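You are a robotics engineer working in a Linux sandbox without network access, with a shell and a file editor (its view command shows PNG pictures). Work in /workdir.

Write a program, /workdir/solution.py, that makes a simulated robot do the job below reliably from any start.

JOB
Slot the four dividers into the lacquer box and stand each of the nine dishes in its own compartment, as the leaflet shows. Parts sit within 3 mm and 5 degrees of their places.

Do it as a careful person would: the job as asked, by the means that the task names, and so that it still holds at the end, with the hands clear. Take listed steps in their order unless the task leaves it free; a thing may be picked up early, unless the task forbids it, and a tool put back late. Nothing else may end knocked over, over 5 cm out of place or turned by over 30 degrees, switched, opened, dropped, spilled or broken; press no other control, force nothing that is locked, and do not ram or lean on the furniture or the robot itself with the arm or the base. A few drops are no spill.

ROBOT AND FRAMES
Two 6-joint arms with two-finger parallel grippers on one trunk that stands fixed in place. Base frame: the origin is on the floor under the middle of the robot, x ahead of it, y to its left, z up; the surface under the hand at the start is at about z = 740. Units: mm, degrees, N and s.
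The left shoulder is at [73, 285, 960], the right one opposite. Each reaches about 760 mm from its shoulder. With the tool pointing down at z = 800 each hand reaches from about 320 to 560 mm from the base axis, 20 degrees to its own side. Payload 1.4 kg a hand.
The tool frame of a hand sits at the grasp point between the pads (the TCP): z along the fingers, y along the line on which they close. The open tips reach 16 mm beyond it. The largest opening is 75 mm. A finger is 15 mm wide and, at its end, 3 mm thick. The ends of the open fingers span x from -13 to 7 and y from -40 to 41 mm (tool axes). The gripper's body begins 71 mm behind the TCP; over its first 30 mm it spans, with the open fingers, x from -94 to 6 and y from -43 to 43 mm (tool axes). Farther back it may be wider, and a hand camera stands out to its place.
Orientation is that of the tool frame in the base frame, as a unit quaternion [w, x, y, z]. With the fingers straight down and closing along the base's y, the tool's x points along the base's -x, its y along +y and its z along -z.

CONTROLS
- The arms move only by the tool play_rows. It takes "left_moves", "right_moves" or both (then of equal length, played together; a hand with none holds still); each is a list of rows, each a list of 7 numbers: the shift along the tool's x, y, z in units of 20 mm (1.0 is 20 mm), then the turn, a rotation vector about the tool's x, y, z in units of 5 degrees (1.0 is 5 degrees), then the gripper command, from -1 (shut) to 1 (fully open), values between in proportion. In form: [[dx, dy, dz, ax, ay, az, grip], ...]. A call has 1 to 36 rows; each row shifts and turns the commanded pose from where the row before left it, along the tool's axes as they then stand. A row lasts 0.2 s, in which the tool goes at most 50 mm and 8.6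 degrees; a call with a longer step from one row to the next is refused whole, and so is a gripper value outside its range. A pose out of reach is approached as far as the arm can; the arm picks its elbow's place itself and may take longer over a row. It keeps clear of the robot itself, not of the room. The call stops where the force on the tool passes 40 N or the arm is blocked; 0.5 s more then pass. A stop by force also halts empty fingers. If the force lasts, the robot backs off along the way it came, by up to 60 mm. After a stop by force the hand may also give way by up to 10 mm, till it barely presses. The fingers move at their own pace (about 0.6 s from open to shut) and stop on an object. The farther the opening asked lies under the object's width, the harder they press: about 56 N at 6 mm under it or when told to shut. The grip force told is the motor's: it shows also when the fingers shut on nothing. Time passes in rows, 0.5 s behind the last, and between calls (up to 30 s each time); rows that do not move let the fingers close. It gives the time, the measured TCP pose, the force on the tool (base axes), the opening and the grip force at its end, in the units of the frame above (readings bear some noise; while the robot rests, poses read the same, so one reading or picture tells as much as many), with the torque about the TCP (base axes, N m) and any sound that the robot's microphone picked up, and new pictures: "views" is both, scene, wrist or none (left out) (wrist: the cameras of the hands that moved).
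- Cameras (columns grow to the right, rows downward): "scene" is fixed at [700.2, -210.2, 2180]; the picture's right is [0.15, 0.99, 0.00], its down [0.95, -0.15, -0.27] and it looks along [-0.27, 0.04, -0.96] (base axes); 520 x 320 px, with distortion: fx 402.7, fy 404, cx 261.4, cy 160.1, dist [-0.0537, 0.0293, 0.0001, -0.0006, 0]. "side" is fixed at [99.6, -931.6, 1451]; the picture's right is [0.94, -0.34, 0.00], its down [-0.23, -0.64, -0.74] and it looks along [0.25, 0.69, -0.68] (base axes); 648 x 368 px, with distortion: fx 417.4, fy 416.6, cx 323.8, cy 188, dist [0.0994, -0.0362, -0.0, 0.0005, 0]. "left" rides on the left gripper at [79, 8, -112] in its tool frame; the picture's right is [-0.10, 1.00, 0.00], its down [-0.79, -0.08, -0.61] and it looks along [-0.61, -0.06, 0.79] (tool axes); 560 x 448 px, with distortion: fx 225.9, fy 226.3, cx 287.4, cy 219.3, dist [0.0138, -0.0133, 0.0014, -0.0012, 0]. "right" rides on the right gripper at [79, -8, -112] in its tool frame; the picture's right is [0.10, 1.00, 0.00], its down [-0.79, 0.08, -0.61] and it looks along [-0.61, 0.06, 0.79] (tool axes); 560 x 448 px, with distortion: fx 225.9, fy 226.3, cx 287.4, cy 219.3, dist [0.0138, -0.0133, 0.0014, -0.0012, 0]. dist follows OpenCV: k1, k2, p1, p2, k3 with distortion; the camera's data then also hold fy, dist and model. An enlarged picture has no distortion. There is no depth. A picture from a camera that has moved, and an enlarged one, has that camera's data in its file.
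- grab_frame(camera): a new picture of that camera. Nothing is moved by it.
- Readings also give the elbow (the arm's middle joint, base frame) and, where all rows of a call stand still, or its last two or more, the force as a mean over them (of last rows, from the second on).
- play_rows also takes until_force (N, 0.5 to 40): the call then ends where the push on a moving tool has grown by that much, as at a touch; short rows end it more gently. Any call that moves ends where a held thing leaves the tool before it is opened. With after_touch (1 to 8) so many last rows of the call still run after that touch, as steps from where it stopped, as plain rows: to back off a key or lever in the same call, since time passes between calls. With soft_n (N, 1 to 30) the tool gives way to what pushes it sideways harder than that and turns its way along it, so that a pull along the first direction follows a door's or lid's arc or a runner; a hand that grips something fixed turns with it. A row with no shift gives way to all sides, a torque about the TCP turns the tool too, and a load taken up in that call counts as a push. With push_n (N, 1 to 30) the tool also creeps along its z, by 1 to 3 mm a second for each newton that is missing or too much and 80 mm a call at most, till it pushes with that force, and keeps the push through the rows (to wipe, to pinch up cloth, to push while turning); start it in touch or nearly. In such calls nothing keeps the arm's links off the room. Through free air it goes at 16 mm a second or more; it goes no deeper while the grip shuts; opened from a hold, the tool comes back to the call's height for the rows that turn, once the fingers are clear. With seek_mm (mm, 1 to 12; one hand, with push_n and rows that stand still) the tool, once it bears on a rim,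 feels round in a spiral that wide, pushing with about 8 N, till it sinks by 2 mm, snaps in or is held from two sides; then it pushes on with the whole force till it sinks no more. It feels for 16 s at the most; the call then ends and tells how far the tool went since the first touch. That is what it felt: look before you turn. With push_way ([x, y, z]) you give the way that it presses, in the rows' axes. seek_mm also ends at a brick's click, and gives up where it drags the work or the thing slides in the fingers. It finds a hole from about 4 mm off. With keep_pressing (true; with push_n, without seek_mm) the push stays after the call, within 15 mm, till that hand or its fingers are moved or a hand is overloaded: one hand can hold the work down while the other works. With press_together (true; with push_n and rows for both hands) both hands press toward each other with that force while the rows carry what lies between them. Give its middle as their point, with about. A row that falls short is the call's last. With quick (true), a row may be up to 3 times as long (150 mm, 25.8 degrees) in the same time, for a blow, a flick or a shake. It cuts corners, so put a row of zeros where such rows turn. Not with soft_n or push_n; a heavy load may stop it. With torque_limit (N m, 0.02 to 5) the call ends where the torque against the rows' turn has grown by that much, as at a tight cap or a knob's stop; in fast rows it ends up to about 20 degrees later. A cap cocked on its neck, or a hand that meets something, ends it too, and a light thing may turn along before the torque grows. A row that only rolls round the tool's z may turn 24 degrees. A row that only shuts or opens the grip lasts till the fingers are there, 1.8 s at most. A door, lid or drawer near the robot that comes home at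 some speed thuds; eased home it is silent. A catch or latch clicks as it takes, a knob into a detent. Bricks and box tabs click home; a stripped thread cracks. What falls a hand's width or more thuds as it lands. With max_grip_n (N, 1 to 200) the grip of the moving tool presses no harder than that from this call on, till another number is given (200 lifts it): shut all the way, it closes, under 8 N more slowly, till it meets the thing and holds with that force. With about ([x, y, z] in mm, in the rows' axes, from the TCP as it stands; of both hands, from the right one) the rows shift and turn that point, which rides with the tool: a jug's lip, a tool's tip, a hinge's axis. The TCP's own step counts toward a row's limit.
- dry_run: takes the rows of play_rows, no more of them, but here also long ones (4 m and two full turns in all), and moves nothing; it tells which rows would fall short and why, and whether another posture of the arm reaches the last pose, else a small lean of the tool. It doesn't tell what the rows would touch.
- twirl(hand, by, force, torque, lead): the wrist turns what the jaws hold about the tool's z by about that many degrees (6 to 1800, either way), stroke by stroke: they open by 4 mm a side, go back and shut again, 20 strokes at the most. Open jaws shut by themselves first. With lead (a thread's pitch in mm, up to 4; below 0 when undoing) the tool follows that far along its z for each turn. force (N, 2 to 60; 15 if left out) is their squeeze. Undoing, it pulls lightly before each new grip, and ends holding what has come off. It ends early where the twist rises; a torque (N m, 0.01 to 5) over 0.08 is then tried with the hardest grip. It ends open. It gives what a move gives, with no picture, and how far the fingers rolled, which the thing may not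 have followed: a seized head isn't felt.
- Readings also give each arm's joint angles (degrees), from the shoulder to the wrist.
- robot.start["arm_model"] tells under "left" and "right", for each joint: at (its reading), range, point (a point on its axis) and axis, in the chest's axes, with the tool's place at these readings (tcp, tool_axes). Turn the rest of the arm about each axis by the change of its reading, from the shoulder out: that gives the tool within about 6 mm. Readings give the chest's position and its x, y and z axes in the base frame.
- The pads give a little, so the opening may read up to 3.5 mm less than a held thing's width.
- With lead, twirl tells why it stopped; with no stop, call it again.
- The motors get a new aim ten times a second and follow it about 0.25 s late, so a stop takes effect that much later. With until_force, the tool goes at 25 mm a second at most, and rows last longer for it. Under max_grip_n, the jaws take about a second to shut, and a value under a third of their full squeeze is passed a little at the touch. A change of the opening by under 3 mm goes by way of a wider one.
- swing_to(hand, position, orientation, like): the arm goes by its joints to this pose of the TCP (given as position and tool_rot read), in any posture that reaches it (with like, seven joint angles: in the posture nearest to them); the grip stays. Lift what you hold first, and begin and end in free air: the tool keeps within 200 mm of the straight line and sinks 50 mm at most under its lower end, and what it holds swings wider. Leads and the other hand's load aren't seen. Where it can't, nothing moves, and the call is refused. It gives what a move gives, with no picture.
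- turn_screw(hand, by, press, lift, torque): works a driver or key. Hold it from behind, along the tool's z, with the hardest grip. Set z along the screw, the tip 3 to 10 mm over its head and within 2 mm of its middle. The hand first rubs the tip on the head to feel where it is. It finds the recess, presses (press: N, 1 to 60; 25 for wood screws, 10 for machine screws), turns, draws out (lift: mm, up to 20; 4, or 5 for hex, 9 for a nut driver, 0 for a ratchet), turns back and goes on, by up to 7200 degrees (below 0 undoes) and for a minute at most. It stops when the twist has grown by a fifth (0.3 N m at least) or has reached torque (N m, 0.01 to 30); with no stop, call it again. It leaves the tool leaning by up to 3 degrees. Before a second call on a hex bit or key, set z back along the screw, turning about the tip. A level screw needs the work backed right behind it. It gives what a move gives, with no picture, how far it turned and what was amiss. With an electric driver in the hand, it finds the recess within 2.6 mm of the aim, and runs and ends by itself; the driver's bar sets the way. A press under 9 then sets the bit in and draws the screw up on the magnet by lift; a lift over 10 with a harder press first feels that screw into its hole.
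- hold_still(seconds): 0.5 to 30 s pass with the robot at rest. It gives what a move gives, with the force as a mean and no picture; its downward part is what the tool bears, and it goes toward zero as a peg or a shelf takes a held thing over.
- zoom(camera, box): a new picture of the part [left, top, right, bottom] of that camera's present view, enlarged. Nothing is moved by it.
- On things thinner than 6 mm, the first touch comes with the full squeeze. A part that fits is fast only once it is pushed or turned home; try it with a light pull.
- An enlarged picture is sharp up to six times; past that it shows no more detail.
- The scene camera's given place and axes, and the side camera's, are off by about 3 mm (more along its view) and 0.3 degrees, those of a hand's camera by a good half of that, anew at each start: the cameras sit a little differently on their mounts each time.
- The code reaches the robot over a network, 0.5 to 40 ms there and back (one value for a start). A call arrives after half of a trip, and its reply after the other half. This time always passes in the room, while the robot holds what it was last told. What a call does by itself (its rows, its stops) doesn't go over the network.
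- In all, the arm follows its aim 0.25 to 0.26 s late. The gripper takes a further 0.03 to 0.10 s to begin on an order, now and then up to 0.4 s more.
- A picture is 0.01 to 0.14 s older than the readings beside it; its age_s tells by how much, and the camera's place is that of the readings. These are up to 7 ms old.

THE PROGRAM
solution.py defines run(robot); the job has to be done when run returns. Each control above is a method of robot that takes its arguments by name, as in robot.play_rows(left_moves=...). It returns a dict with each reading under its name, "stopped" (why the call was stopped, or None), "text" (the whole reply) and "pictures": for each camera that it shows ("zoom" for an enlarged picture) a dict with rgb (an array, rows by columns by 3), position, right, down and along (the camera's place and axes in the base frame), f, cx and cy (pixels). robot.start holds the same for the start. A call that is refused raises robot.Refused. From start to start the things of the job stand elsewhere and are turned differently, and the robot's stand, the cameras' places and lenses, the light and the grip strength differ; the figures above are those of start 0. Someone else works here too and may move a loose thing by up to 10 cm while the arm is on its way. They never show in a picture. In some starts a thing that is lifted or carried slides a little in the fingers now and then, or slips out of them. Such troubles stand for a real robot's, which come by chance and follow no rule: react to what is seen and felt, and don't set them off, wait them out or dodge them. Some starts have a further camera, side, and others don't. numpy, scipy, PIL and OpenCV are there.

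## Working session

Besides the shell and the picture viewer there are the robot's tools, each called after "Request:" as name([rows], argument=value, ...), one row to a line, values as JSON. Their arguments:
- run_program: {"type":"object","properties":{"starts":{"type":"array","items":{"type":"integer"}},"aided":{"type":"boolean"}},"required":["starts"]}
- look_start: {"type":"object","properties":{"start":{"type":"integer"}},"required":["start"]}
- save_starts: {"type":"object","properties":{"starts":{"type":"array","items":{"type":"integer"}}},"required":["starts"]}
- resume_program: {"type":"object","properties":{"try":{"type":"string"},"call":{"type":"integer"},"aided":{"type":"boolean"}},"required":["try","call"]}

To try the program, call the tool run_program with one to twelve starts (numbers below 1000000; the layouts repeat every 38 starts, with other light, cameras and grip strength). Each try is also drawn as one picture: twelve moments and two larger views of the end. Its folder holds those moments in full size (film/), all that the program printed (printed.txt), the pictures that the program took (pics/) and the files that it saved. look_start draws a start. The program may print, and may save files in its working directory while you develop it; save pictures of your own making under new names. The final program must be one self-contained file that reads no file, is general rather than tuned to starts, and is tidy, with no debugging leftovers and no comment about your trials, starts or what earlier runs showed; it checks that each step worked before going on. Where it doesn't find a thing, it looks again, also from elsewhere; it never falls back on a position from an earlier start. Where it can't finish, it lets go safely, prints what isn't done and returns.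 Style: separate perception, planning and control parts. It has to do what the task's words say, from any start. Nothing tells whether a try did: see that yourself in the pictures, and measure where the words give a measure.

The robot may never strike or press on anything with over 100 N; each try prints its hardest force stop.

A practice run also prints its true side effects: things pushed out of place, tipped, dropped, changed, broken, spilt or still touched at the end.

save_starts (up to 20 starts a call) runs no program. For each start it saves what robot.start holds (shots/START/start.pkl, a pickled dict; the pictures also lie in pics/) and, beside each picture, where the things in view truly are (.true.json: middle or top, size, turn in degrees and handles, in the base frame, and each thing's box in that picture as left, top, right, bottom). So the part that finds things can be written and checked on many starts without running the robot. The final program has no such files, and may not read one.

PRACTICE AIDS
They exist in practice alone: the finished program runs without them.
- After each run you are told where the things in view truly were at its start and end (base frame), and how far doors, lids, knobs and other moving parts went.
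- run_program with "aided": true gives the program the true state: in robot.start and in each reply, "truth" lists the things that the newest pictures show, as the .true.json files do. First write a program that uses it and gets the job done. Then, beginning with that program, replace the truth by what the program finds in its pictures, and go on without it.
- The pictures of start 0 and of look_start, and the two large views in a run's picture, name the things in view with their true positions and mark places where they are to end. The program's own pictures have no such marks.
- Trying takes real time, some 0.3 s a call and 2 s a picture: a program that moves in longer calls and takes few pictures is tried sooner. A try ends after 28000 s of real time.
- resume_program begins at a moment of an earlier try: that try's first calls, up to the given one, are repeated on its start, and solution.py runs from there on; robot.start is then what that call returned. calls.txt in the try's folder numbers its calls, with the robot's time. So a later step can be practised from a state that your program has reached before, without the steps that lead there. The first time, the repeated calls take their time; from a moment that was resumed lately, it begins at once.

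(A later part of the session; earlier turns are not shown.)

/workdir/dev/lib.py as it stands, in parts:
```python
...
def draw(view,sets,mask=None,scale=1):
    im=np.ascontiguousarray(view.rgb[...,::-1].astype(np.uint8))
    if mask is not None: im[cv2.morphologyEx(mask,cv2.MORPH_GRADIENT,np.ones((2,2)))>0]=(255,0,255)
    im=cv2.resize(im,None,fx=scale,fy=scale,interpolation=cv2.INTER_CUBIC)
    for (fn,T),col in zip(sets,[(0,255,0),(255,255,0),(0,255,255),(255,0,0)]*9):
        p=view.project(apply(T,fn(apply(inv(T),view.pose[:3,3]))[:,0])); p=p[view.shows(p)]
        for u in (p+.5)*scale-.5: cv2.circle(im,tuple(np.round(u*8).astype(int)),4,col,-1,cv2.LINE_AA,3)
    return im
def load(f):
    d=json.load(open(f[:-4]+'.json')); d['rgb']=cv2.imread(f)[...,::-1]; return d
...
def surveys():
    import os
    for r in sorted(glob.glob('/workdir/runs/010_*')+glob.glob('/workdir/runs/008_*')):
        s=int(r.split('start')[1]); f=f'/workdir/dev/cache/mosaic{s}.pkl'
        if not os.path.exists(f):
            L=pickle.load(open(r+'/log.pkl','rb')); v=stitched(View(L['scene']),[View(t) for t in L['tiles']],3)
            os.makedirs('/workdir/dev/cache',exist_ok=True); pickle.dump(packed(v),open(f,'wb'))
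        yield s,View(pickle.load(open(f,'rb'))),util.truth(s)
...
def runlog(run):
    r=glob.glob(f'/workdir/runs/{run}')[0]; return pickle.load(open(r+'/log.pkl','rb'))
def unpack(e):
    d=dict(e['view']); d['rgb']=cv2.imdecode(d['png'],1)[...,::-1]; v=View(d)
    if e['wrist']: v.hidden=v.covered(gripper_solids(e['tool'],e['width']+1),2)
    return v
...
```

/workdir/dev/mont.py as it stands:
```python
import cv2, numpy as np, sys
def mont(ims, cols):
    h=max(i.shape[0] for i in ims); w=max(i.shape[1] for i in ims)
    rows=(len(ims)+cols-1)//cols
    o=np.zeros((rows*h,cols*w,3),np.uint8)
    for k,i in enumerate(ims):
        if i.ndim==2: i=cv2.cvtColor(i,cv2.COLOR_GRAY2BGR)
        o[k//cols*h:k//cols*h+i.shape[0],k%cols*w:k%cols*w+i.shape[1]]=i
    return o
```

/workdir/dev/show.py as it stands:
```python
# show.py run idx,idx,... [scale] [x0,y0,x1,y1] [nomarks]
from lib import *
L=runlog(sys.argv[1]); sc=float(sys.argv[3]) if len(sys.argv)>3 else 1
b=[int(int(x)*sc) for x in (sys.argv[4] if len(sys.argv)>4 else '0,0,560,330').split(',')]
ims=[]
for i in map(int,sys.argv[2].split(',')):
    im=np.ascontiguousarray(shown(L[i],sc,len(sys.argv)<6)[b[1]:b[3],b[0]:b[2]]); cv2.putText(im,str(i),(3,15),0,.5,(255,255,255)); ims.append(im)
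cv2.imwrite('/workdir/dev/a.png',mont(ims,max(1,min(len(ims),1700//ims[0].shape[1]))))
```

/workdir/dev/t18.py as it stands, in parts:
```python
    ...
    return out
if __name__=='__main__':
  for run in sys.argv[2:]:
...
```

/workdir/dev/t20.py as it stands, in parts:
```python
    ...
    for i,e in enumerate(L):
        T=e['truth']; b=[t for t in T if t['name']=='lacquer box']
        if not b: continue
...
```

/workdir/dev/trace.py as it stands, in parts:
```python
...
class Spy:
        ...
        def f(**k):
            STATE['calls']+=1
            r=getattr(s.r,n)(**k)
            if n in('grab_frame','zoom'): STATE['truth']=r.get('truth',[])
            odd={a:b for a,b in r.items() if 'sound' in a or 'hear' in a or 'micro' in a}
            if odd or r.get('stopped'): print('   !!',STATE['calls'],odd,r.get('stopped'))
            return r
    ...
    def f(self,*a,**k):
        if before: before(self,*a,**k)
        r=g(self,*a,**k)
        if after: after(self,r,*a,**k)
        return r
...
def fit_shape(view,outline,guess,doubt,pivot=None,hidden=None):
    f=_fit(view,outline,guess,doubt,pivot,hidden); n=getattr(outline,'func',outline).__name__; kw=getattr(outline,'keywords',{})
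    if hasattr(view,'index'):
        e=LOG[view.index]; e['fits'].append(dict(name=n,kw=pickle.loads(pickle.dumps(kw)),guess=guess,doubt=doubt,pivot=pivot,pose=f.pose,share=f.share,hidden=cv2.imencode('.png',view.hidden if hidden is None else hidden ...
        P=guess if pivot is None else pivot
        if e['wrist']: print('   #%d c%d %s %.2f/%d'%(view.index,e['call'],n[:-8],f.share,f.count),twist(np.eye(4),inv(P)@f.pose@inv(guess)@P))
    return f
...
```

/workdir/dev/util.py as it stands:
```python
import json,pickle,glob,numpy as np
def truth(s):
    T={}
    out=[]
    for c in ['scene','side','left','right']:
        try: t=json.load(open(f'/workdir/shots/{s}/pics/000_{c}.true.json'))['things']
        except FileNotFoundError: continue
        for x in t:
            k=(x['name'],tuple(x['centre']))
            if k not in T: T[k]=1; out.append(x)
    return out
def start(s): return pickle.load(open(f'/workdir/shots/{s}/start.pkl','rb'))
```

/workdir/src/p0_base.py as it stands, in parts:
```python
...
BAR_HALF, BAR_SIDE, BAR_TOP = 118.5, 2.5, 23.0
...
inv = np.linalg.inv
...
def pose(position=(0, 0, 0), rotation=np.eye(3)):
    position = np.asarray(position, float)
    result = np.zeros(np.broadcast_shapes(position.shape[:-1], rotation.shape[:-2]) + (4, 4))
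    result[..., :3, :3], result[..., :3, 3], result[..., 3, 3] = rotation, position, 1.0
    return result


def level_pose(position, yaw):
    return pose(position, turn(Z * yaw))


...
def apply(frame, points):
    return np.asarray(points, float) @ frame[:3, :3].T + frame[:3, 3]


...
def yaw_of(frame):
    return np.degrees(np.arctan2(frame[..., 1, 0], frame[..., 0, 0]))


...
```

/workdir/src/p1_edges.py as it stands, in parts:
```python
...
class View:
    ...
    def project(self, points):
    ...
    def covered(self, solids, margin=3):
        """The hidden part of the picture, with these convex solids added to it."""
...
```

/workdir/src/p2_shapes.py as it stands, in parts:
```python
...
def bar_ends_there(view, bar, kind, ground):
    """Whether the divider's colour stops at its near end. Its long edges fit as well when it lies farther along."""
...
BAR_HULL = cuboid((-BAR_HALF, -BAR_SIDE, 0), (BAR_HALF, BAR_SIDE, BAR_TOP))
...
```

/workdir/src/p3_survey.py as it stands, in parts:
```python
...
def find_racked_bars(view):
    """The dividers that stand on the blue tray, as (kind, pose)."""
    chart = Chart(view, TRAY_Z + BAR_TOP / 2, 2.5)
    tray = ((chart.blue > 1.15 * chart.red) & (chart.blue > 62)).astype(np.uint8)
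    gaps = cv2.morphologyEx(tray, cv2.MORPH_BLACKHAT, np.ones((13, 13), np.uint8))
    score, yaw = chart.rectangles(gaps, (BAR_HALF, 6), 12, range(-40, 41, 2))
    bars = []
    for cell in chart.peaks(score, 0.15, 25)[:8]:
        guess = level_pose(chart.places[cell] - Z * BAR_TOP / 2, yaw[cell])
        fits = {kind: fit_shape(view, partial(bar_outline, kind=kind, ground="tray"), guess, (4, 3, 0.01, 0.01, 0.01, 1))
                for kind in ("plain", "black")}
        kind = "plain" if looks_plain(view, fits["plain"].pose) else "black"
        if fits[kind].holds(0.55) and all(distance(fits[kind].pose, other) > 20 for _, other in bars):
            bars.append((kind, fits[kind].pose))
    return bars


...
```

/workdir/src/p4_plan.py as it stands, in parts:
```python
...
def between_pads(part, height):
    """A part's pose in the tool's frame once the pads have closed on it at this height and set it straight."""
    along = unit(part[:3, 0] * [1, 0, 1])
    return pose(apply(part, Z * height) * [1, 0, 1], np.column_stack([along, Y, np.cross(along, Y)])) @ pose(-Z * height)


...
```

```bash
cd /workdir; sed -n '/CAL right/,+1p' runs/020_start56/printed.txt; sed -n '/FETCH_BAR black c111/,$p' runs/020_start56/printed.txt | head -70 | cut -c1-170;  sed -n '/CAL right/,+1p' runs/020_start73/printed.txt; sed -n '/FETCH_BAR black c112/,$p' runs/020_start73/printed.txt | head -50 | cut -c1-170
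```

```text
CAL right 8 [ 0.25 -0.28  1.15  1.38 -0.45 -0.05  2.24 -4.74 -1.88 -1.26  0.07 -0.68 -0.04  0.27 -0.  ]
CAL left 8 [ -0.96   0.1    0.34  -2.34   3.43  -5.67 -18.49 -11.41   0.71  -0.75   0.04  -0.57   0.02  -0.04   0.07]
FETCH_BAR black c111
 PLAN left lean 5 cost 1.3 firm 1 yaw 0 at [-69.   0.  17.] via None
 PLAN left lean 5 cost 1.3 firm 1 yaw 0 at [-69.   0.  17.] via None
   #33 c113 bar 0.92/170 [-0.33 -0.47 -2.99 -0.56  0.04 -0.46]
      step [ 0.19  3.63  2.09 -5.52 -0.89 -0.53] miss [-0.42  1.11 -1.4  -0.04  0.31 -0.07] F [ 2. -1. -1.]
      step [ 0.02  3.62  0.84 -4.48 -0.09 -0.01] miss [ 0.68  0.68 -0.95 -0.13  0.31 -0.07] F [ 1.  1. -0.]
   #34 c116 bar 0.73/117 [ 0.67  0.26 -0.82 -0.12  0.01 -0.23]
   grip 0 -> 4.2
      step [ 0.01 -1.93 -1.03  2.89  0.11 -0.  ] miss [ 1.75  0.07 -0.31  0.09 -0.09  0.02] F [-1. -1.  0.]
      step [-0.04 -4.68 -1.69  6.   -0.02  0.02] miss [-1.47  0.36  0.91 -0.1  -0.08 -0.25] F [ 1. -0.  0.]
DELIVER_BAR black c119
   #35 c121 bar 0.67/48 [ 0.46 -0.33 -0.03 -0.04  0.    0.02]
   #35 c121 box 0.91/414 [ 0.64  0.04 -0.46  0.05 -0.07  0.07]
      step [-2.1  -2.12  6.49 -5.8   2.49  2.21] miss [ 1.17  0.91 -0.02  0.15  0.07  0.29] F [-2.  2. -0.]
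   #36 c123 box 0.91/385 [-1.24  0.66  0.39  0.04 -0.12 -0.2 ]
      step [-0.01  0.51 -0.07 -0.18  0.02 -0.  ] miss [-0.38  0.75 -0.03  0.43  0.31  0.07] F [-2.  1. -0.]
      step [ 0.05 -0.01  0.1  -0.49  0.   -0.01] miss [ 0.87 -0.52 -0.63  0.1   0.09  0.12] F [-1.  2.  1.]
      step [-0.06 -0.   -0.03  0.18 -0.02 -0.01] miss [ 0.08 -0.16 -0.38  0.21  0.19  0.05] F [ 1. -1. -0.]
   #37 c127 box 0.94/378 [-0.1  -0.25 -0.44  0.08 -0.04  0.04]
      step [ 0.07  0.77 -0.01 -0.81 -0.27  0.01] miss [ 0.96 -1.29  0.63  0.1   0.43  0.16] F [-2.  2.  0.]
      step [-0.7   0.35 -0.38  0.5   0.49  0.62] miss [ 1.67 -2.67  2.87  0.68  0.27  0.08] F [ 1. -0.  0.]
   #38 c130 box 0.95/342 [ 1.55 -0.24 -0.28 -0.02  0.04  0.19]
      step [ 0.47 -1.44 -0.08  1.54 -0.01 -0.73] miss [ 0.09  1.68 -1.55  0.73  0.25  0.01] F [-0. -1. -0.]
 INSERTED False
   #39 c133 bar 0.67/48 [-0.   -0.06 -0.05 -0.04  0.   -0.03]
   #39 c133 box 0.90/406 [-0.5   0.09 -0.49  0.1  -0.24 -0.03]
      step [-1.99 -2.79  7.2  -6.29  2.88  2.3 ] miss [ 1.14  0.76 -0.19  0.03 -0.1   0.31] F [ 1. -1. -0.]
   #40 c135 box 0.92/386 [ 0.22  0.33  0.01 -0.01  0.   -0.02]
      step [-0.17  0.49  0.01 -0.38 -0.01  0.01] miss [ 0.22 -0.26 -0.72  0.1  -0.03  0.12] F [ 2. -4.  1.]
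   #41 c137 box 0.94/378 [ 0.45 -0.36 -0.27  0.09 -0.01  0.08]
      step [-0.12  0.74  0.03 -0.6   0.02 -0.  ] miss [ 0.57 -0.39  0.45  0.34  0.06  0.08] F [ 1.  0. -0.]
      step [-0.44  0.29 -0.12  0.1  -0.1   0.6 ] miss [ 1.56 -2.38  2.59  0.43  0.28  0.21] F [ 1. -0.  1.]
   #42 c140 box 0.95/340 [ 0.15  0.3   0.14 -0.03  0.02  0.01]
      step [ 0.61 -1.5  -0.07  1.32 -0.08 -0.81] miss [-0.1   1.06 -1.29  0.24  0.2   0.02] F [-0.  0. -0.]
 INSERTED False
   #43 c143 bar 0.67/48 [ 0.   -0.09 -0.06 -0.05  0.   -0.09]
   #43 c143 box 0.91/405 [-0.68  0.55 -0.65  0.17 -0.09 -0.12]
      step [-1.78 -2.45  7.16 -6.28  2.68  1.76] miss [ 0.97  1.79 -2.49  0.18  0.3   0.03] F [-0.  1.  1.]
      step [-0.18 -0.11 -0.02 -0.01  0.01  0.12] miss [ 0.15  0.61 -1.62  0.05  0.21 -0.02] F [ 0. -0. -1.]
   #44 c146 box 0.92/381 [ 0.56 -0.31  0.23 -0.01 -0.12  0.16]
      step [-0.07  1.28 -0.11 -1.09 -0.    0.01] miss [ 1.55 -0.81 -0.39  0.09  0.38  0.08] F [-0.  0.  0.]
      step [-0.72  0.31 -0.5   0.78  0.59  0.7 ] miss [ 2.29 -1.82  2.61  0.82  0.2   0.06] F [-1.  3.  0.]
   #45 c149 box 0.95/342 [ 0.22  0.31  0.02 -0.06 -0.03 -0.03]
      step [ 0.68 -1.39 -0.18  1.22 -0.09 -0.51] miss [ 1.58  0.67 -1.81  0.5   0.12  0.21] F [-0. -0.  1.]
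 INSERTED False
   #46 c152 bar 0.67/48 [ 0.04 -0.12 -0.08 -0.07 -0.   -0.15]
   #46 c152 box 0.90/406 [ 0.12 -0.   -0.78  0.16 -0.07 -0.01]
      step [-1.97 -2.91  7.29 -6.22  2.66  1.8 ] miss [ 0.42  0.76  0.14  0.03 -0.06 -0.01] F [0. 1. 0.]
   #47 c154 box 0.91/385 [-0.1   0.26  0.33 -0.02 -0.11  0.04]
      step [ 0.09  0.33  0.02 -0.59 -0.26  0.06] miss [ 0.99 -1.16  1.1  -0.33  0.13  0.17] F [-1.  1. -1.]
      step [-0.1  -0.    0.01  0.41  0.29 -0.  ] miss [0.1  0.72 1.06 0.17 0.11 0.07] F [ 1.  0. -0.]
      step [-0.    0.02  0.   -0.1   0.01 -0.08] miss [ 0.34  0.52  0.86  0.11  0.06 -0.01] F [-1.  2. -0.]
   #48 c158 box 0.91/381 [ 0.18  0.18  0.2  -0.03  0.02 -0.01]
      step [ 0.12  1.11 -0.08 -0.68 -0.3  -0.  ] miss [0.92 0.16 0.51 0.21 0.48 0.07] F [-1.  1. -1.]
      step [-0.69  0.39 -0.53  0.46  0.4   0.8 ] miss [ 2.1  -2.49  3.05  0.6   0.31  0.18] F [ 2. -2.  2.]
   #49 c161 box 0.97/339 [-0.38 -0.13 -0.44  0.1  -0.04 -0.02]
      step [ 0.5  -1.84 -0.02  1.21  0.01 -0.71] miss [ 0.3  -0.02  0.67  0.24 -0.   -0.01] F [ 0.  0. -0.]
 INSERTED False
TROUBLE c162 the black divider does not go into its slot [282. -84. 807.] 4.2
Setback: the black divider does not go into its slot
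SURVEY #50 c175 box [351.19 -42.78] 2.1 bars 1 + 2 dishes 9 placed 0 leaflet True
DELIVER_BAR black c175
   #51 c177 bar 0.69/48 [ 0.15 -0.14 -0.1  -0.08 -0.   -0.19]
   #51 c177 box 0.89/408 [ 1.   -0.2  -0.88  0.15 -0.11  0.1 ]
      step [-2.23 -2.89  7.39 -5.91  2.61  2.09] miss [ 0.04 -0.24 -0.18 -0.05 -0.03  0.01] F [ 2. -1.  0.]
   #52 c179 box 0.92/383 [-0.29  0.19  0.39 -0.02 -0.1  -0.03]
      step [ 0.08  0.27 -0.03 -0.02  0.09  0.01] miss [0.19 0.45 1.4  0.16 0.11 0.06] F [ 2. -1.  0.]
   #53 c181 box 0.91/381 [-0.53 -0.01  0.05  0.07  0.01 -0.09]
      step [-0.01  1.11 -0.08 -0.88 -0.17  0.  ] miss [ 0.08 -0.59  0.61  0.27  0.33 -0.04] F [ 0. -1. -0.]
      step [-0.61  0.31 -0.2   0.59  0.4   0.79] miss [ 0.43 -0.86  2.71  0.98  0.36  0.12] F [-0.  0. -0.]
CAL right 7 [-0.29  0.23  0.44  1.83  2.16 -2.83  7.68 -5.48 -0.81 -0.29  0.21 -0.69 -0.11  0.1   0.05]
CAL left 7 [-1.03  0.68  0.54 -1.38  0.86  5.96 -2.41  6.71  3.96 -0.01  0.27 -0.68  0.03 -0.16 -0.08]
FETCH_BAR black c112
 PLAN left lean -15 cost 2.1 firm 1 yaw 0 at [-69.   0.  17.] via None
 PLAN left lean -15 cost 2.1 firm 1 yaw 0 at [-69.   0.  17.] via None
   #32 c114 bar 0.99/122 [-1.39  1.47 -1.78 -0.39  0.   -0.22]
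      step [ 0.29  3.49  1.69 -4.88 -0.5  -0.83] miss [-1.57 -1.25 -0.18 -0.31  0.21  0.21] F [-1. -0.  0.]
      step [-0.07  3.99 -0.01 -3.91  0.32 -0.18] miss [ 0.44 -0.1   0.18 -0.06  0.33 -0.12] F [ 2.  0. -1.]
   #33 c117 bar 0.99/97 [ 0.19 -1.71 -1.55 -0.28 -0.02 -0.11]
      step [-0.19  0.11  0.11 -0.59 -0.6   0.1 ] miss [ 1.84 -0.71 -0.05 -0.25 -0.12  0.04] F [-2.  0.  0.]
   #34 c119 bar 1.00/98 [-0.29  0.07 -1.33 -0.25 -0.01 -0.01]
   grip 0 -> 4.3
      step [-0.04 -2.29  0.1   2.1   0.02  0.07] miss [-1.02 -0.29 -1.51  0.05 -0.08  0.02] F [ 2.  1. -0.]
      step [ 0.27 -4.81 -1.49  6.4   0.08 -0.21] miss [-0.54  0.42 -0.85 -0.21 -0.05 -0.07] F [-0.  0. -0.]
DELIVER_BAR black c122
   #35 c124 bar 1.00/50 [ 0.07 -0.66 -0.13 -0.15 -0.03  0.09]
   #35 c124 box 0.87/423 [ 2.56  1.45 -0.88 -0.27  0.46  0.31]
      step [-1.93 -3.02  7.27 -6.03  2.08  1.78] miss [ 0.51  0.77  0.16  0.09 -0.1   0.12] F [ 0. -1. -1.]
   #36 c126 box 0.90/397 [ 0.04 -0.08  0.03  0.05 -0.05 -0.03]
      step [-0.03  0.    0.21 -0.89  0.03  0.03] miss [ 2.1  -1.2   1.2  -0.38 -0.49  0.09] F [-0. -0.  1.]
      step [-0.09  0.49  0.03  0.33 -0.   -0.03] miss [-0.55  1.17 -0.98  0.27  0.04 -0.06] F [ 2. -1. -1.]
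      step [ 0.06 -0.16  0.03 -0.08 -0.    0.22] miss [ 0.26  0.4  -0.28  0.16 -0.09  0.22] F [ 1. -1. -0.]
   #37 c130 box 0.90/393 [-0.63  0.15 -0.16  0.   -0.02 -0.12]
      step [ 0.03  1.08 -0.25 -0.65 -0.   -0.1 ] miss [ 0.85 -0.15  0.08  0.25  0.05  0.03] F [ 1. -2. -1.]
      step [-0.56  0.72 -0.24  0.56 -0.01  0.59] miss [ 0.05  0.32  1.08  1.19  0.68 -0.01] F [-1.  1. -1.]
   #38 c133 box 0.86/380 [ 0.76  0.03 -0.25 -0.08 -0.04  0.07]
      step [ 0.39 -2.11  0.05  0.85 -0.02 -0.89] miss [-0.45  0.12 -1.62 -0.04  0.   -0.33] F [-2.  3. -1.]
 INSERTED False
   #39 c136 bar 1.00/50 [-0.03  0.07 -0.13 -0.13 -0.03  0.04]
   #39 c136 box 0.88/424 [ 2.21  1.72 -1.21 -0.25  0.39  0.23]
      step [-2.11 -2.91  6.79 -5.71  1.91  2.6 ] miss [-0.19 -0.47 -0.84 -0.08  0.14  0.2 ] F [ 0.  0. -1.]
   #40 c138 box 0.90/395 [ 0.88 -0.51  0.25 -0.02  0.05  0.12]
      step [-0.08  1.19  0.06 -1.13  0.01 -0.39] miss [ 1.33 -0.15  0.4  -0.07  0.16 -0.14] F [ 0. -0. -1.]
      step [-0.49  0.6  -0.19  0.41  0.47  0.72] miss [ 2.55  0.71  0.8   1.02  0.29 -0.06] F [ 1. -2. -0.]
   #41 c141 box 0.86/383 [-1.26  0.34 -0.46  0.15 -0.14 -0.28]
      step [ 0.5  -2.09 -0.07  1.13  0.02 -0.22] miss [ 0.46  0.37 -0.98  0.26 -0.21 -0.03] F [-0.  2. -0.]
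 INSERTED False
   #42 c144 bar 1.00/50 [-0.01  0.04 -0.12 -0.12 -0.03  0.03]
   #42 c144 box 0.88/427 [ 2.57  1.45 -1.16 -0.26  0.37  0.27]
      step [-2.06 -2.84  6.77 -5.69  1.89  2.51] miss [ 1.1  -0.53 -0.48 -0.08  0.12  0.21] F [0. 1. 1.]
   #43 c146 box 0.89/401 [ 0.39  0.11  0.41 -0.04  0.04  0.05]
      step [-0.24  0.21 -0.09  0.2   0.21  0.  ] miss [ 0.19 -0.03  1.8   0.26  0.12 -0.02] F [-1.  2.  1.]
      step [ 0.12  0.12  0.13 -0.59 -0.    0.  ] miss [ 1.66 -0.88 -0.18 -0.01 -0.09  0.11] F [ 0. -2.  0.]
      step [-0.08  0.07  0.06  0.49  0.03 -0.01] miss [-0.46  1.19  0.12  0.49  0.27 -0.01] F [-1.  1. -0.]
      step [-0.02  0.01 -0.1  -0.01 -0.14  0.  ] miss [-0.48  0.3   0.52  0.32  0.31 -0.  ] F [-1.  2.  0.]
   #44 c151 box 0.89/396 [-0.26  0.14 -0.17 -0.04 -0.02 -0.07]
      step [ 0.    1.18  0.01 -0.78 -0.    0.01] miss [-0.63  0.58 -0.51  0.59  0.59 -0.06] F [-2.  1. -1.]
      step [-0.61  0.32 -0.03 -0.14  0.3   0.69] miss [ 0.96 -0.95  0.48  1.05  0.43 -0.07] F [ 3. -3. -0.]
   #45 c154 box 0.87/381 [-0.3   0.19 -0.25  0.08 -0.03 -0.04]
      step [ 0.6  -1.88 -0.16  1.32 -0.   -0.59] miss [-0.21  0.06 -2.    0.42  0.03 -0.06] F [-1.  2. -0.]
 INSERTED False
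   #46 c157 bar 1.00/50 [-0.02  0.05 -0.11 -0.11 -0.02  0.01]
```

```bash
cd /workdir/dev; cat > t21.py <<'E'
from lib import *
# t21 run:idx,idx ... : zoom round the held bar's low corner
ims=[]
for a in sys.argv[1:]:
    run,idx=a.split(':'); L=runlog(run)
    for i in map(int,idx.split(',')):
        e=L[i]; v=unpack(e); bars=[f for f in e['fits'] if f['name']=='bar_outline']
        T=bars[0]['pose'] if bars else e['tool']@e['held']
        kw=bars[0]['kw'] if bars else dict(kind='black',ground='box')
        c=v.project(apply(T,(-BAR_HALF,0,12))); sc=5
        for marks in (0,1):
            im=draw(v,[(partial(bar_outline,**kw),T)] if marks else [],None,sc)
            x,y=(c*sc).astype(int); im=np.ascontiguousarray(im[max(0,y-200):max(0,y-200)+400,x-100:x+100]); im=(255*(im/255.)**0.7).astype(np.uint8)
            cv2.putText(im,run[9:]+':%d'%i,(3,15),0,.5,(255,255,255)); ims.append(im)
cv2.imwrite('a.png',mont(ims,8))
E
python3 t21.py 020_start73:32,34,35,38 020_start56:33,34,35,38 020_start65:34,35,36,38
```

```text
(no output)
```

View /workdir/dev/a.png

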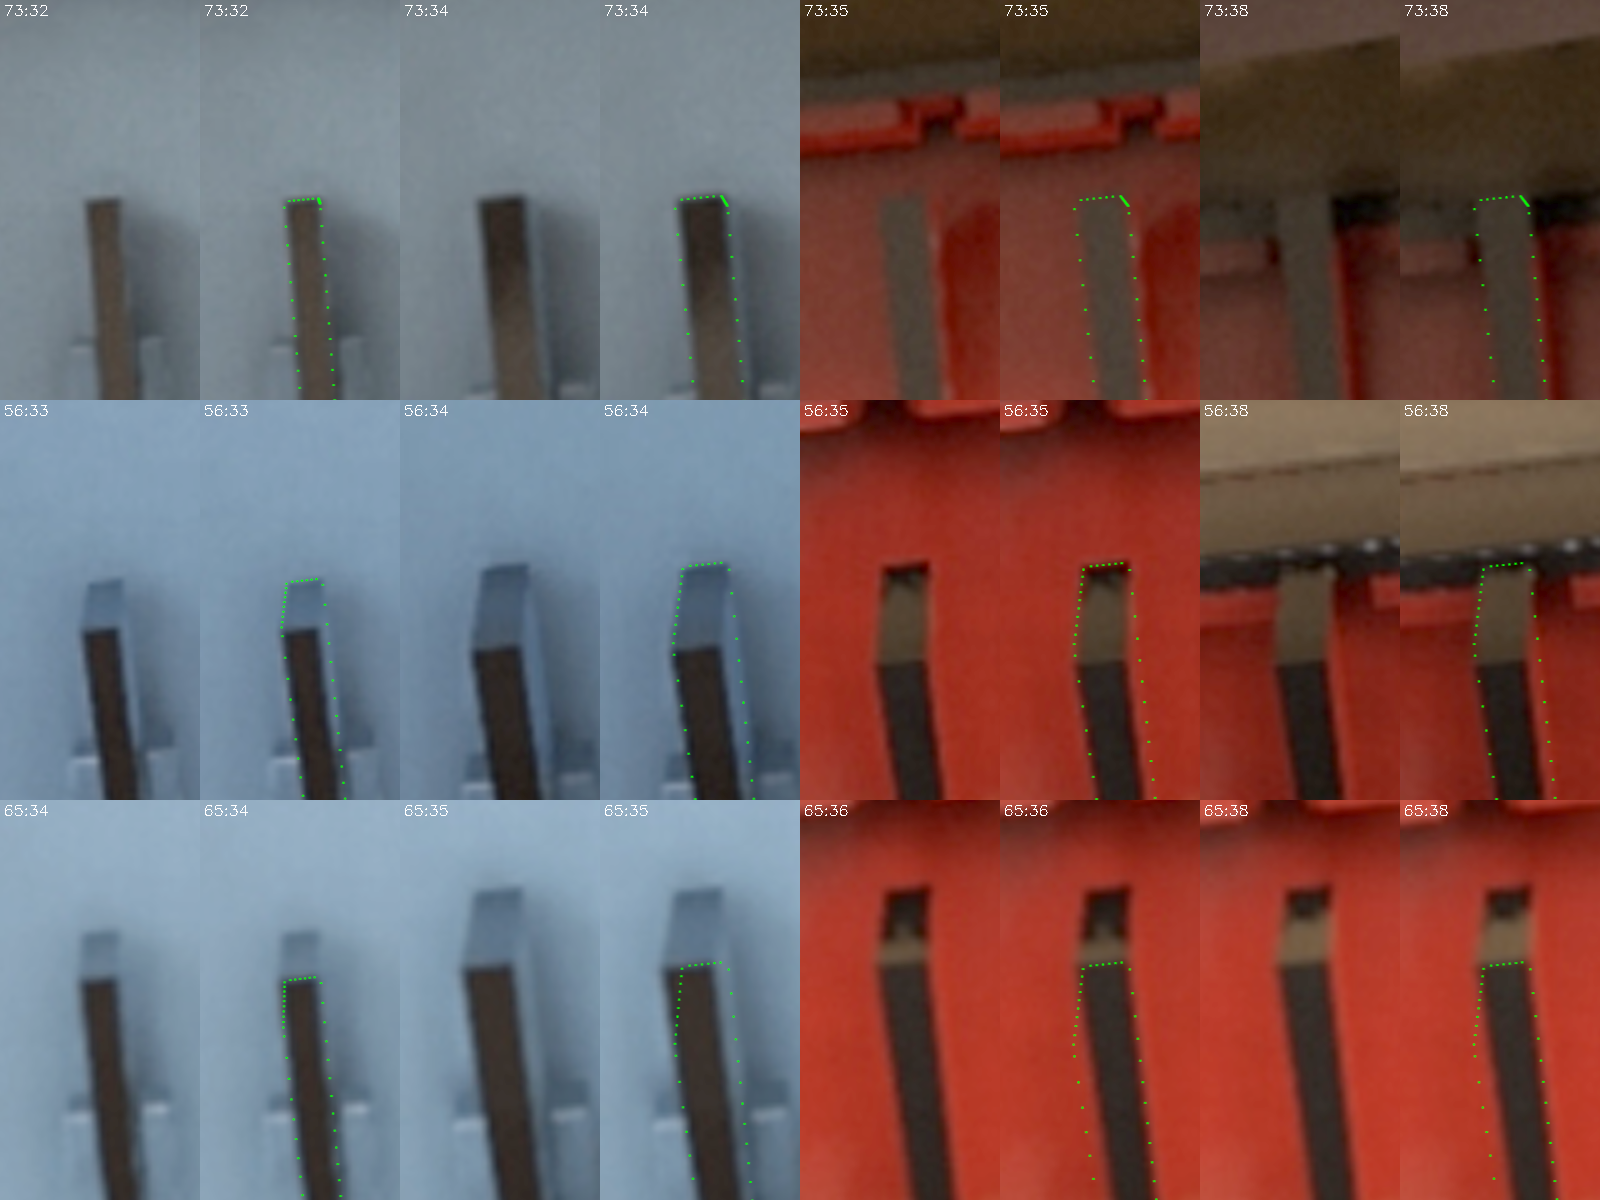

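```bash
cd /workdir/dev; cat > t22.py <<'E'
# replay bar fits (fetch chain + held) with present code and compare the held bar with truth, in the bar's axes
from lib import *
from multiprocessing import Pool
def one(run):
    L=runlog(run); out=[]; bar=None
    for i,e in enumerate(L):
        fs=[f for f in e['fits'] if f['name']=='bar_outline']
        if not e['wrist'] or len(fs)!=1: continue
        f=fs[0]; v=unpack(e); kw=f['kw']
        if e['held'] is None:
            if f['doubt'][0]>4: bar=f['guess']; g0=bar; sh=[]
            fit=fit_shape(v,partial(bar_outline,**kw),bar,f['doubt'],pose(e['tool'][:3,3],bar[:3,:3])); bar=fit.pose; old=f['pose']; fresh=True
            sh.append('%.2f%s'%(fit.share,'' if bar_ends_there(v,bar,**kw) else '!'))
        elif bar is not None and fresh:
            fresh=False
            held=between_pads(e['held']@inv(old)@bar,BAR_TOP); g=e['tool']@held
            fit=fit_shape(v,partial(bar_outline,**kw),g,f['doubt'],pose(e['tool'][:3,3],g[:3,:3]))
            hid=v.covered([apply(fit.pose,BAR_HULL)])
            bx=fit_shape(v,partial(box_outline,filled=e['filled']),e['box'],np.repeat([4,1.3],3),e['tool'],hid).pose
            T=e['truth']; b=[t for t in T if t['name']=='lacquer box'][0]
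            B=level_pose(b['centre'][:2]+[740],yaw_of(e['box']))
            mine=inv(bx)@fit.pose; c=apply(mine,11.5*Z)
            t=min((apply(inv(B),t['centre']) for t in T if t['name'].endswith('divider')),key=lambda p:np.linalg.norm(p-c))
            eye=apply(inv(fit.pose),v.pose[:3,3])+X*BAR_HALF
            out.append((kw['kind'],(c-t)@mine[:3,:3],'%s#%d'%(run[9:],i),sh,'%.2f%s'%(fit.share,'' if bar_ends_there(v,fit.pose,**kw) else '!'),'dz %.1f'%((bar-g0)[2,3]),'slip %.1f'%(inv(g)@fit.pose)[0,3],eye.round()))
    return out
if __name__=='__main__':
    runs=[d.split('/')[-1] for a in sys.argv[1:] for d in sorted(glob.glob('/workdir/runs/'+a+'*'))]
    R=sum(Pool(4).map(one,runs),[])
    for k in ('plain','black'):
        for r in R:
            if r[0]==k: print(*r)
        E=np.array([r[1] for r in R if r[0]==k]); print(k,E.mean(0),E.std(0))
E
nproc; python3 t22.py 020 017
```

```text
2
plain [-1.88  0.72  3.14] 100#20 ['0.95', '0.75'] 0.85 dz -0.5 slip 0.8 [-80.   7.  84.]
plain [-0.75 -1.    2.33] 100#28 ['1.00', '0.96'] 1.00 dz 0.4 slip 0.2 [-42.   7. 122.]
plain [-0.44 -0.28  3.18] 39#20 ['1.00', '0.99'] 1.00 dz 1.1 slip 0.2 [-15.   6. 137.]
plain [0.7  0.32 2.44] 39#31 ['1.00', '1.00', '1.00', '1.00'] 1.00 dz 1.2 slip 0.1 [ -4.   6. 144.]
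plain [-1.02 -0.52 10.73] 44#20 ['1.00', '0.94'] 0.74 dz 0.4 slip -0.8 [-40.   8. 121.]
plain [-1.52  0.77  6.82] 44#60 ['1.00', '0.95'] 0.95 dz 2.1 slip -0.8 [-17.  -8. 136.]
plain [ 0.81 -0.68  4.67] 44#68 ['1.00', '0.99'] 0.98 dz 0.6 slip 0.2 [ -4.   8. 142.]
plain [ 0.19 -0.87  2.59] 53#20 ['1.00', '1.00'] 0.92 dz 0.7 slip 0.0 [-17.   9. 139.]
plain [ 0.34 -0.24  3.46] 56#20 ['1.00', '1.00'] 0.98 dz 0.6 slip -0.2 [ -5.   8. 144.]
plain [ 0.72 -0.12  1.42] 56#27 ['1.00', '1.00'] 1.00 dz 0.4 slip 0.1 [ -4.   8. 144.]
plain [0.08 1.34 1.41] 60#20 ['0.93', '0.70'] 0.85 dz -1.4 slip -0.1 [-87.   7.  59.]
plain [-2.26 -0.15  3.89] 60#30 ['1.00', '1.00', '1.00'] 0.99 dz 1.3 slip -0.0 [-34.   7. 121.]
plain [ 0.45 -0.55  5.66] 65#20 ['1.00', '0.99'] 1.00 dz 1.5 slip 0.5 [-12.   7. 139.]
plain [ 0.62 -0.64  4.93] 65#27 ['1.00', '1.00'] 0.99 dz 1.7 slip 0.0 [ -1.   7. 144.]
plain [-0.85 -0.82  2.29] 66#20 ['1.00', '1.00'] 1.00 dz 1.1 slip -0.1 [-22.   5. 129.]
plain [0.24 0.8  2.4 ] 66#27 ['1.00', '1.00'] 0.99 dz 1.3 slip -0.1 [ -1.   5. 142.]
plain [-1.97  0.46  5.11] 70#20 ['0.97', '0.99'] 0.85 dz 1.3 slip -0.1 [-55.   6. 104.]
plain [-0.72  0.22  3.6 ] 70#28 ['1.00', '0.99'] 1.00 dz 2.2 slip 0.1 [-22.   7. 131.]
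plain [ 0.55 -0.19  2.63] 73#18 ['1.00', '0.99'] 1.00 dz 1.5 slip 0.1 [ -4.   7. 145.]
plain [ 0.17 -0.05  2.8 ] 73#26 ['1.00', '1.00'] 1.00 dz 1.7 slip 0.1 [ -1.   7. 147.]
plain [-0.37 -0.5   1.9 ] 88#20 ['1.00', '0.99'] 0.84 dz 0.7 slip -0.2 [-30.   9. 132.]
plain [-0.01 -1.43  1.29] 88#29 ['1.00', '0.87'] 0.91 dz 1.1 slip -0.5 [ -3.   9. 143.]
plain [-0.18 -0.64  5.53] 41#20 ['1.00', '1.00'] 0.99 dz 0.7 slip 0.1 [-12.   7. 139.]
plain [0.77 0.12 3.4 ] 41#28 ['1.00', '1.00'] 1.00 dz 0.9 slip 1.1 [ -3.   7. 146.]
plain [-0.04 -0.4   2.82] 45#20 ['1.00', '1.00'] 0.90 dz 1.3 slip -0.1 [-14.   8. 140.]
plain [ 0.41 -0.95  2.8 ] 45#27 ['1.00', '1.00'] 0.98 dz 1.6 slip -0.1 [ -7.   8. 148.]
plain [ 0.14 -0.14  4.18] 50#28 ['1.00', '0.96'] 0.71 dz -0.6 slip 0.3 [-50.   9. 113.]
plain [-0.06  0.11  2.79] 50#36 ['1.00', '0.99'] 0.85 dz 2.1 slip -0.7 [ -5.   9. 144.]
plain [ 0.61  0.94 -0.07] 62#21 ['0.98', '0.97', '0.96'] 0.90 dz 2.3 slip 1.2 [-75.  -6.  92.]
plain [-1.53 -0.76  5.52] 62#30 ['1.00', '0.99', '1.00'] 1.00 dz 1.1 slip -0.0 [-43.   6. 124.]
plain [-0.23 -0.17  3.52] [0.87 0.64 2.01]
black [-1.04 -0.29  1.81] 100#39 ['0.71', '0.50', '0.51'] 0.70 dz -1.7 slip 0.3 [-79.   6.  83.]
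black [-0.91 -0.19  1.66] 100#47 ['0.85', '0.55', '0.58'] 0.58 dz -0.6 slip -1.7 [-35.  -8. 127.]
black [-0.27 -1.2   0.85] 100#55 ['0.94', '0.79'] 0.69 dz -2.8 slip 0.3 [-51.   7. 125.]
black [ 1.35 -0.82 -1.97] 39#40 ['0.93', '0.78', '0.78'] 0.98 dz -3.9 slip 0.3 [-40.   7. 132.]
black [ 4.36 -1.03 -2.3 ] 39#53 ['0.91', '0.84'] 0.89! dz -3.4 slip 3.3 [-43.   7. 131.]
black [ 0.02 -1.04  1.23] 44#77 ['0.99', '0.54', '0.64'] 0.64 dz -2.9 slip 1.1 [-41.   8. 129.]
black [ 7.93 -1.15  4.21] 44#85 ['0.87', '0.67'] 0.64 dz -3.2 slip 1.4 [-38.   9. 130.]
black [ 1.67 -0.42  2.07] 56#35 ['0.92', '0.71'] 0.67 dz -3.8 slip 0.5 [-40.   9. 131.]
black [ 6.29 -1.61 -1.52] 56#170 ['0.84', '0.60'] 0.62 dz -3.5 slip 5.7 [-38.  10. 131.]
black [ 0.89 -0.67  0.87] 60#38 ['0.84', '0.54'] 0.72 dz -1.5 slip -0.3 [-65.   7. 103.]
black [0.71 0.59 0.54] 60#46 ['0.81', '0.71'] 0.65 dz -2.7 slip -0.5 [-48.   7. 121.]
black [ 0.42 -1.19  0.5 ] 65#36 ['0.92', '0.69'] 0.60 dz -3.0 slip -7.0 [-33.   8. 130.]
black [ 1.24 -0.78 -3.24] 66#36 ['0.91', '0.98', '0.99'] 1.00 dz -4.0 slip 0.3 [-41.   6. 129.]
black [ 1.38 -0.19 -2.45] 66#45 ['0.97', '0.89'] 1.00 dz -3.6 slip -0.0 [-37.   6. 131.]
black [0.1  0.03 0.24] 70#37 ['0.94', '0.54', '0.60'] 0.62 dz -1.8 slip 0.2 [-47.   7. 123.]
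black [ 1.32 -0.21 -1.11] 70#47 ['0.95', '0.73', '0.74'] 0.65 dz -2.8 slip -0.3 [-39.   7. 131.]
black [ 0.75 -1.35 -4.  ] 73#35 ['0.99', '1.00', '1.00'] 1.00 dz -4.7 slip 0.1 [  7.   8. 156.]
black [ 1.29 -0.27 -2.64] 88#36 ['0.88', '0.69'] 0.64 dz -3.7 slip 0.2 [-38.   9. 131.]
black [ 0.91 -0.4  -1.72] 88#53 ['0.82', '0.54', '0.55'] 0.65 dz -3.1 slip 0.3 [-40.   9. 130.]
black [ 0.95 -0.56  0.08] 41#37 ['1.00', '0.73', '0.73'] 0.65 dz -4.0 slip 0.7 [-39.   7. 132.]
black [ 1.49 -0.79 -1.47] 41#45 ['0.99', '0.82', '0.81'] 0.88 dz -5.4 slip -0.3 [-37.   7. 133.]
black [ 0.23  0.12 -1.36] 45#36 ['0.91', '0.55'] 0.62 dz -2.3 slip 0.1 [-40.   9. 134.]
black [ 0.1   0.27 -0.67] 45#44 ['0.96', '0.64'] 0.62 dz -2.7 slip 0.2 [-40.   9. 134.]
black [ 1.47 -0.76 -2.12] 50#45 ['0.74', '0.54'] 0.62 dz -2.4 slip -0.5 [-38.   9. 131.]
black [ 0.83 -0.47 -0.93] 50#52 ['0.74', '0.54'] 0.61 dz -2.1 slip 0.2 [-40.   9. 131.]
black [-1.73  0.25  2.35] 62#38 ['0.71', '0.50'] 0.54 dz -1.4 slip -0.5 [-81.   7.  82.]
black [-0.11  0.77  1.08] 62#46 ['0.94', '0.62'] 0.65 dz -2.2 slip 0.3 [-52.   7. 123.]
black [ 1.17 -0.49 -0.37] [2.02 0.59 1.92]
```

```bash
cd /workdir/dev; cat > t23.py <<'E'
# held bar: believed vs true height and pitch over the views of a delivery
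from lib import *
for run in sys.argv[1:]:
    run,rng=run.split(':'); L=runlog(run); a,b=map(int,rng.split('-'))
    for i in range(a,b+1):
        e=L[i]
        if not e['wrist']: continue
        fs=[f for f in e['fits'] if f['name']=='bar_outline']; bs=[f for f in e['fits'] if f['name']=='box_outline']
        T=e['truth']
        if e['held'] is None and len(fs)!=1: continue
        bar=fs[0]['pose'] if fs else e['tool']@e['held']
        if bs:
            b_=[t for t in T if t['name']=='lacquer box'][0]; B=level_pose(b_['centre'][:2]+[740],yaw_of(e['box']))
            bar=B@inv(max(bs,key=lambda f:f['share'])['pose'])@bar
        c=apply(bar,11.5*Z); t=min((t for t in T if t['name'].endswith('divider')),key=lambda t:np.linalg.norm(t['centre']-c))
        h=apply(bar,BAR_HULL)[:,2]
        print(run[9:],i,'held' if e['held'] is not None else '    ',(c-t['centre'])@bar[:3,:3],'slope %.1f'%np.degrees(np.arcsin(bar[2,0])),'true tilt',t['tilt'],'mine %.0f..%.0f'%(h.min(),h.max()),t['foot_top_z'],e['width'])
E
python3 t23.py 020_start44:18-30 020_start44:58-72 020_start65:18-32 020_start73:32-38; grep -m3 PLAN ../runs/020_start44/printed.txt
```

```text
44 18      [2.46 0.52 1.5 ] slope 0.0 true tilt 0 mine 745..768 [744.0, 767.0] 26.6
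44 19      [1.55 0.03 0.94] slope 0.0 true tilt 0 mine 744..767 [744.0, 767.0] 26.6
44 20 held [-1.01 -0.51 10.76] slope 0.3 true tilt 4 mine 792..816 [773.0, 813.0] 3.8
44 21 held [-0.37  0.13 10.25] slope 3.3 true tilt 1 mine 776..813 [770.0, 798.0] 3.8
44 22 held [-0.63 -0.2   9.92] slope 3.4 true tilt 1 mine 775..812 [770.0, 797.0] 3.8
44 23 held [-1.2  -0.38 10.68] slope 3.5 true tilt 1 mine 775..812 [770.0, 797.0] 3.8
44 24 held [-0.9  -0.4   8.03] slope 4.4 true tilt 2 mine 765..806 [762.0, 793.0] 3.8
44 25 held [-1.14 -0.57  8.42] slope 0.0 true tilt 2 mine 794..817 [781.0, 813.0] 3.8
44 26 held [-0.75 -0.03  8.05] slope 3.1 true tilt 1 mine 775..811 [772.0, 798.0] 3.8
44 27 held [-1.6   0.01  8.01] slope 3.9 true tilt 3 mine 764..803 [760.0, 793.0] 3.8
44 28 held [-2.2  -0.04  1.08] slope 0.8 true tilt 6 mine 758..784 [747.0, 793.0] 3.8
44 29 held [-2.15 -0.6   0.54] slope 0.1 true tilt 5 mine 791..814 [780.0, 823.0] 3.8
44 30 held [-2.66 -0.18  0.57] slope 3.1 true tilt 8 mine 775..810 [764.0, 819.0] 3.8
44 58      [-3.69 -6.13  4.6 ] slope -6.3 true tilt 6 mine 751..800 [747.0, 793.0] 25.9
44 59      [-4.13 -6.93  4.63] slope -6.3 true tilt 6 mine 751..800 [747.0, 793.0] 25.9
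44 60 held [-1.52  0.7   6.8 ] slope 0.3 true tilt 1 mine 789..813 [781.0, 806.0] 3.8
44 61 held [-0.65  0.4   6.6 ] slope 3.0 true tilt 3 mine 776..811 [769.0, 804.0] 3.8
44 62 held [-0.94  0.47  7.1 ] slope 2.8 true tilt 3 mine 774..808 [767.0, 802.0] 3.8
44 63 held [-0.56  0.63  7.02] slope 2.8 true tilt 3 mine 762..796 [755.0, 790.0] 3.8
44 64 held [-1.44  0.7   7.29] slope -0.1 true tilt 0 mine 754..777 [747.0, 770.0] 3.8
44 66      [ 2.8  -0.31  1.6 ] slope 0.0 true tilt 0 mine 745..768 [744.0, 767.0] 26.2
44 67      [ 1.82 -1.54  1.07] slope 0.0 true tilt 0 mine 745..768 [744.0, 767.0] 26.2
44 68 held [ 0.78 -0.7   4.66] slope 0.1 true tilt 1 mine 787..810 [781.0, 807.0] 3.8
44 69 held [ 0.36 -0.35  4.65] slope 3.1 true tilt 2 mine 775..810 [772.0, 804.0] 3.8
44 70 held [ 0.44 -0.26  4.45] slope 3.2 true tilt 2 mine 772..809 [769.0, 802.0] 3.8
44 71 held [ 0.38 -0.39  5.28] slope 3.2 true tilt 2 mine 763..799 [760.0, 793.0] 3.8
44 72 held [ 0.61 -0.25  4.38] slope 0.7 true tilt 1 mine 750..776 [747.0, 770.0] 3.8
65 18      [-4.86  5.54  2.09] slope -0.0 true tilt 0 mine 746..769 [744.0, 767.0] 25.6
65 19      [-5.61  4.26  1.98] slope -0.0 true tilt 0 mine 745..769 [744.0, 767.0] 25.6
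65 20 held [ 0.45 -0.55  5.58] slope 0.2 true tilt 0 mine 791..815 [786.0, 809.0] 3.8
65 21 held [-0.13 -0.49  5.52] slope 3.0 true tilt 3 mine 775..810 [770.0, 804.0] 3.8
65 22 held [-0.16 -0.69  4.65] slope 3.0 true tilt 3 mine 763..798 [759.0, 793.0] 3.8
65 23 held [-0.03 -0.67  4.74] slope 0.4 true tilt 1 mine 751..776 [747.0, 770.0] 3.8
65 25      [-6.38  7.11  2.24] slope 0.0 true tilt 0 mine 746..769 [744.0, 767.0] 26.6
65 26      [-7.28  4.88  2.2 ] slope -0.0 true tilt 0 mine 746..769 [744.0, 767.0] 26.6
65 27 held [ 0.61 -0.65  4.92] slope 0.1 true tilt 1 mine 786..810 [779.0, 806.0] 3.8
65 28 held [ 1.02 -1.11  5.59] slope 2.9 true tilt 2 mine 775..810 [772.0, 803.0] 3.8
65 29 held [ 0.32 -0.96  4.92] slope 2.5 true tilt 1 mine 773..807 [770.0, 799.0] 3.8
65 30 held [ 0.48 -0.86  4.95] slope 2.8 true tilt 2 mine 773..807 [770.0, 800.0] 3.8
65 31 held [ 0.5  -0.75  4.72] slope 2.7 true tilt 2 mine 762..796 [759.0, 788.0] 3.8
65 32 held [ 0.88 -0.61  4.67] slope 0.8 true tilt 0 mine 751..777 [747.0, 770.0] 3.8
73 32      [-4.78  0.77 -1.27] slope -0.0 true tilt 0 mine 742..765 [744.0, 767.0] 26.3
73 33      [-4.58 -1.12 -2.8 ] slope 0.0 true tilt 0 mine 741..764 [744.0, 767.0] 26.3
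73 34      [-4.87 -1.11 -4.12] slope 0.0 true tilt 0 mine 739..762 [744.0, 767.0] 26.3
73 35 held [ 0.74 -1.38 -3.98] slope 0.4 true tilt 1 mine 790..814 [793.0, 820.0] 4.3
73 36 held [ 0.88 -1.43 -4.02] slope 3.0 true tilt 2 mine 776..812 [783.0, 813.0] 4.3
73 37 held [ 0.9  -0.89 -4.5 ] slope 3.1 true tilt 2 mine 773..808 [780.0, 810.0] 4.3
73 38 held [ 0.23 -1.24 -4.69] slope 2.3 true tilt 2 mine 763..796 [770.0, 797.0] 4.3
 PLAN left lean 10 cost 1.1 firm 1 yaw 0 at [-62.   0.  17.] via None
 PLAN left lean 10 cost 1.0 firm 1 yaw 0 at [-62.   0.  17.] via None
 PLAN left lean 10 cost 2.0 firm 1 yaw 0 at [-62.   0.  17.] via None
```

```bash
cd /workdir; python3 - <<'E'
import glob,json,collections,cv2
seen=collections.Counter()
for f in glob.glob('runs/00*/pics/*zoom*.json')+glob.glob('runs/01[0-6]*/pics/*zoom*.json'):
    d=json.load(open(f)); im=cv2.imread(f[:-5]+'.png')
    seen[(f.split('/')[1][:3],im.shape,round(d['f'],-2),round(d['position'][2],-3))]+=1
for k,v in sorted(seen.items()): print(k,v)
print(d)
E
grep -h zoom runs/00[1-7]*/calls.txt | grep -v scene | head -5; sed -n '/FETCH_BAR plain c86/,+6p' runs/020_start53/printed.txt | cut -c1-200; head -12 runs/020_start72/printed.txt | cut -c1-200
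```

```text
('003', (321, 520, 3), 700.0, 2000.0) 1
('003', (321, 520, 3), 1000.0, 2000.0) 1
('003', (321, 520, 3), 1100.0, 2000.0) 1
('003', (321, 520, 3), 1200.0, 2000.0) 1
('003', (321, 520, 3), 2100.0, 2000.0) 1
('003', (321, 520, 3), 2200.0, 2000.0) 3
('006', (321, 520, 3), 1000.0, 2000.0) 1
('006', (321, 520, 3), 1600.0, 2000.0) 4
('006', (445, 560, 3), 1300.0, 1000.0) 4
('007', (445, 560, 3), 500.0, 1000.0) 2
('007', (445, 560, 3), 600.0, 1000.0) 1
('007', (445, 560, 3), 1300.0, 1000.0) 4
('008', (321, 520, 3), 1100.0, 2000.0) 16
('008', (321, 520, 3), 1200.0, 2000.0) 2
('010', (321, 520, 3), 800.0, 2000.0) 23
('010', (321, 520, 3), 900.0, 2000.0) 13
('010', (321, 520, 3), 1000.0, 2000.0) 9
('010', (321, 520, 3), 1100.0, 2000.0) 24
('010', (321, 520, 3), 1200.0, 2000.0) 3
('011', (321, 520, 3), 900.0, 2000.0) 9
('012', (321, 520, 3), 900.0, 2000.0) 27
('013', (321, 520, 3), 900.0, 2000.0) 18
('014', (321, 520, 3), 900.0, 2000.0) 18
{'position': [240.6, -77.9, 1903.9], 'right': [-0.4079, -0.913, 0.0], 'down': [-0.8845, 0.3952, -0.248], 'along': [0.2264, -0.1012, -0.9688], 'f': 832.5, 'cx': -219.5, 'cy': -133.7, 'age_s': 0.092}
1 0.0 s zoom
2 0.1 s zoom
3 0.1 s zoom
4 0.1 s zoom
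5 0.1 s zoom
FETCH_BAR plain c86
 PLAN left lean -5 cost 0.3 firm 1 yaw 0 at [-55.   0.  17.] via None
   #25 c88 bar 0.94/210 [ 1.6   3.98  1.37  0.14  0.02 -0.1 ]
TROUBLE c88 the hand's camera does not show the plain divider where it was [305. 273. 815.] 25.7
Setback: the hand's camera does not show the plain divider where it was
SURVEY #26 c101 box [346.07 -47.6 ] -3.0 bars 3 + 1 dishes 9 placed 0 leaflet True
FETCH_BAR plain c101
SURVEY #0 c16 box [501.38 -39.77] 6.9 bars 4 + 0 dishes 9 placed 0 leaflet True
   #1 c19 box 0.95/372 [ -1.91 -13.     3.25  -0.4    4.06  -0.75]
   #2 c21 box 0.93/322 [-2.16 -4.49 -1.64 -1.17 -0.22  0.34]
TROUBLE c21 the right arm has no clear way [487. -24. 878.] 75.0
Setback: the right arm has no clear way
SURVEY #3 c35 box [501.39 -39.76] 6.9 bars 4 + 0 dishes 9 placed 0 leaflet True
   #4 c38 box 0.96/372 [ -2.28 -13.26   3.37  -0.35   4.13  -0.82]
   #5 c40 box 0.92/317 [-3.75 -5.43 -2.89 -1.   -0.66  0.35]
TROUBLE c40 the right arm has no clear way [486. -25. 870.] 75.0
Setback: the right arm has no clear way
SURVEY #6 c54 box [501.38 -39.76] 6.9 bars 4 + 0 dishes 9 placed 0 leaflet True
   #7 c57 box 0.96/371 [ -2.12 -13.86   2.73  -0.28   3.98  -0.67]
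```

```bash
cd /workdir/dev; python3 show.py 020_start53 18,25 1.5 0,0,560,400
```

```text
(no output)
```

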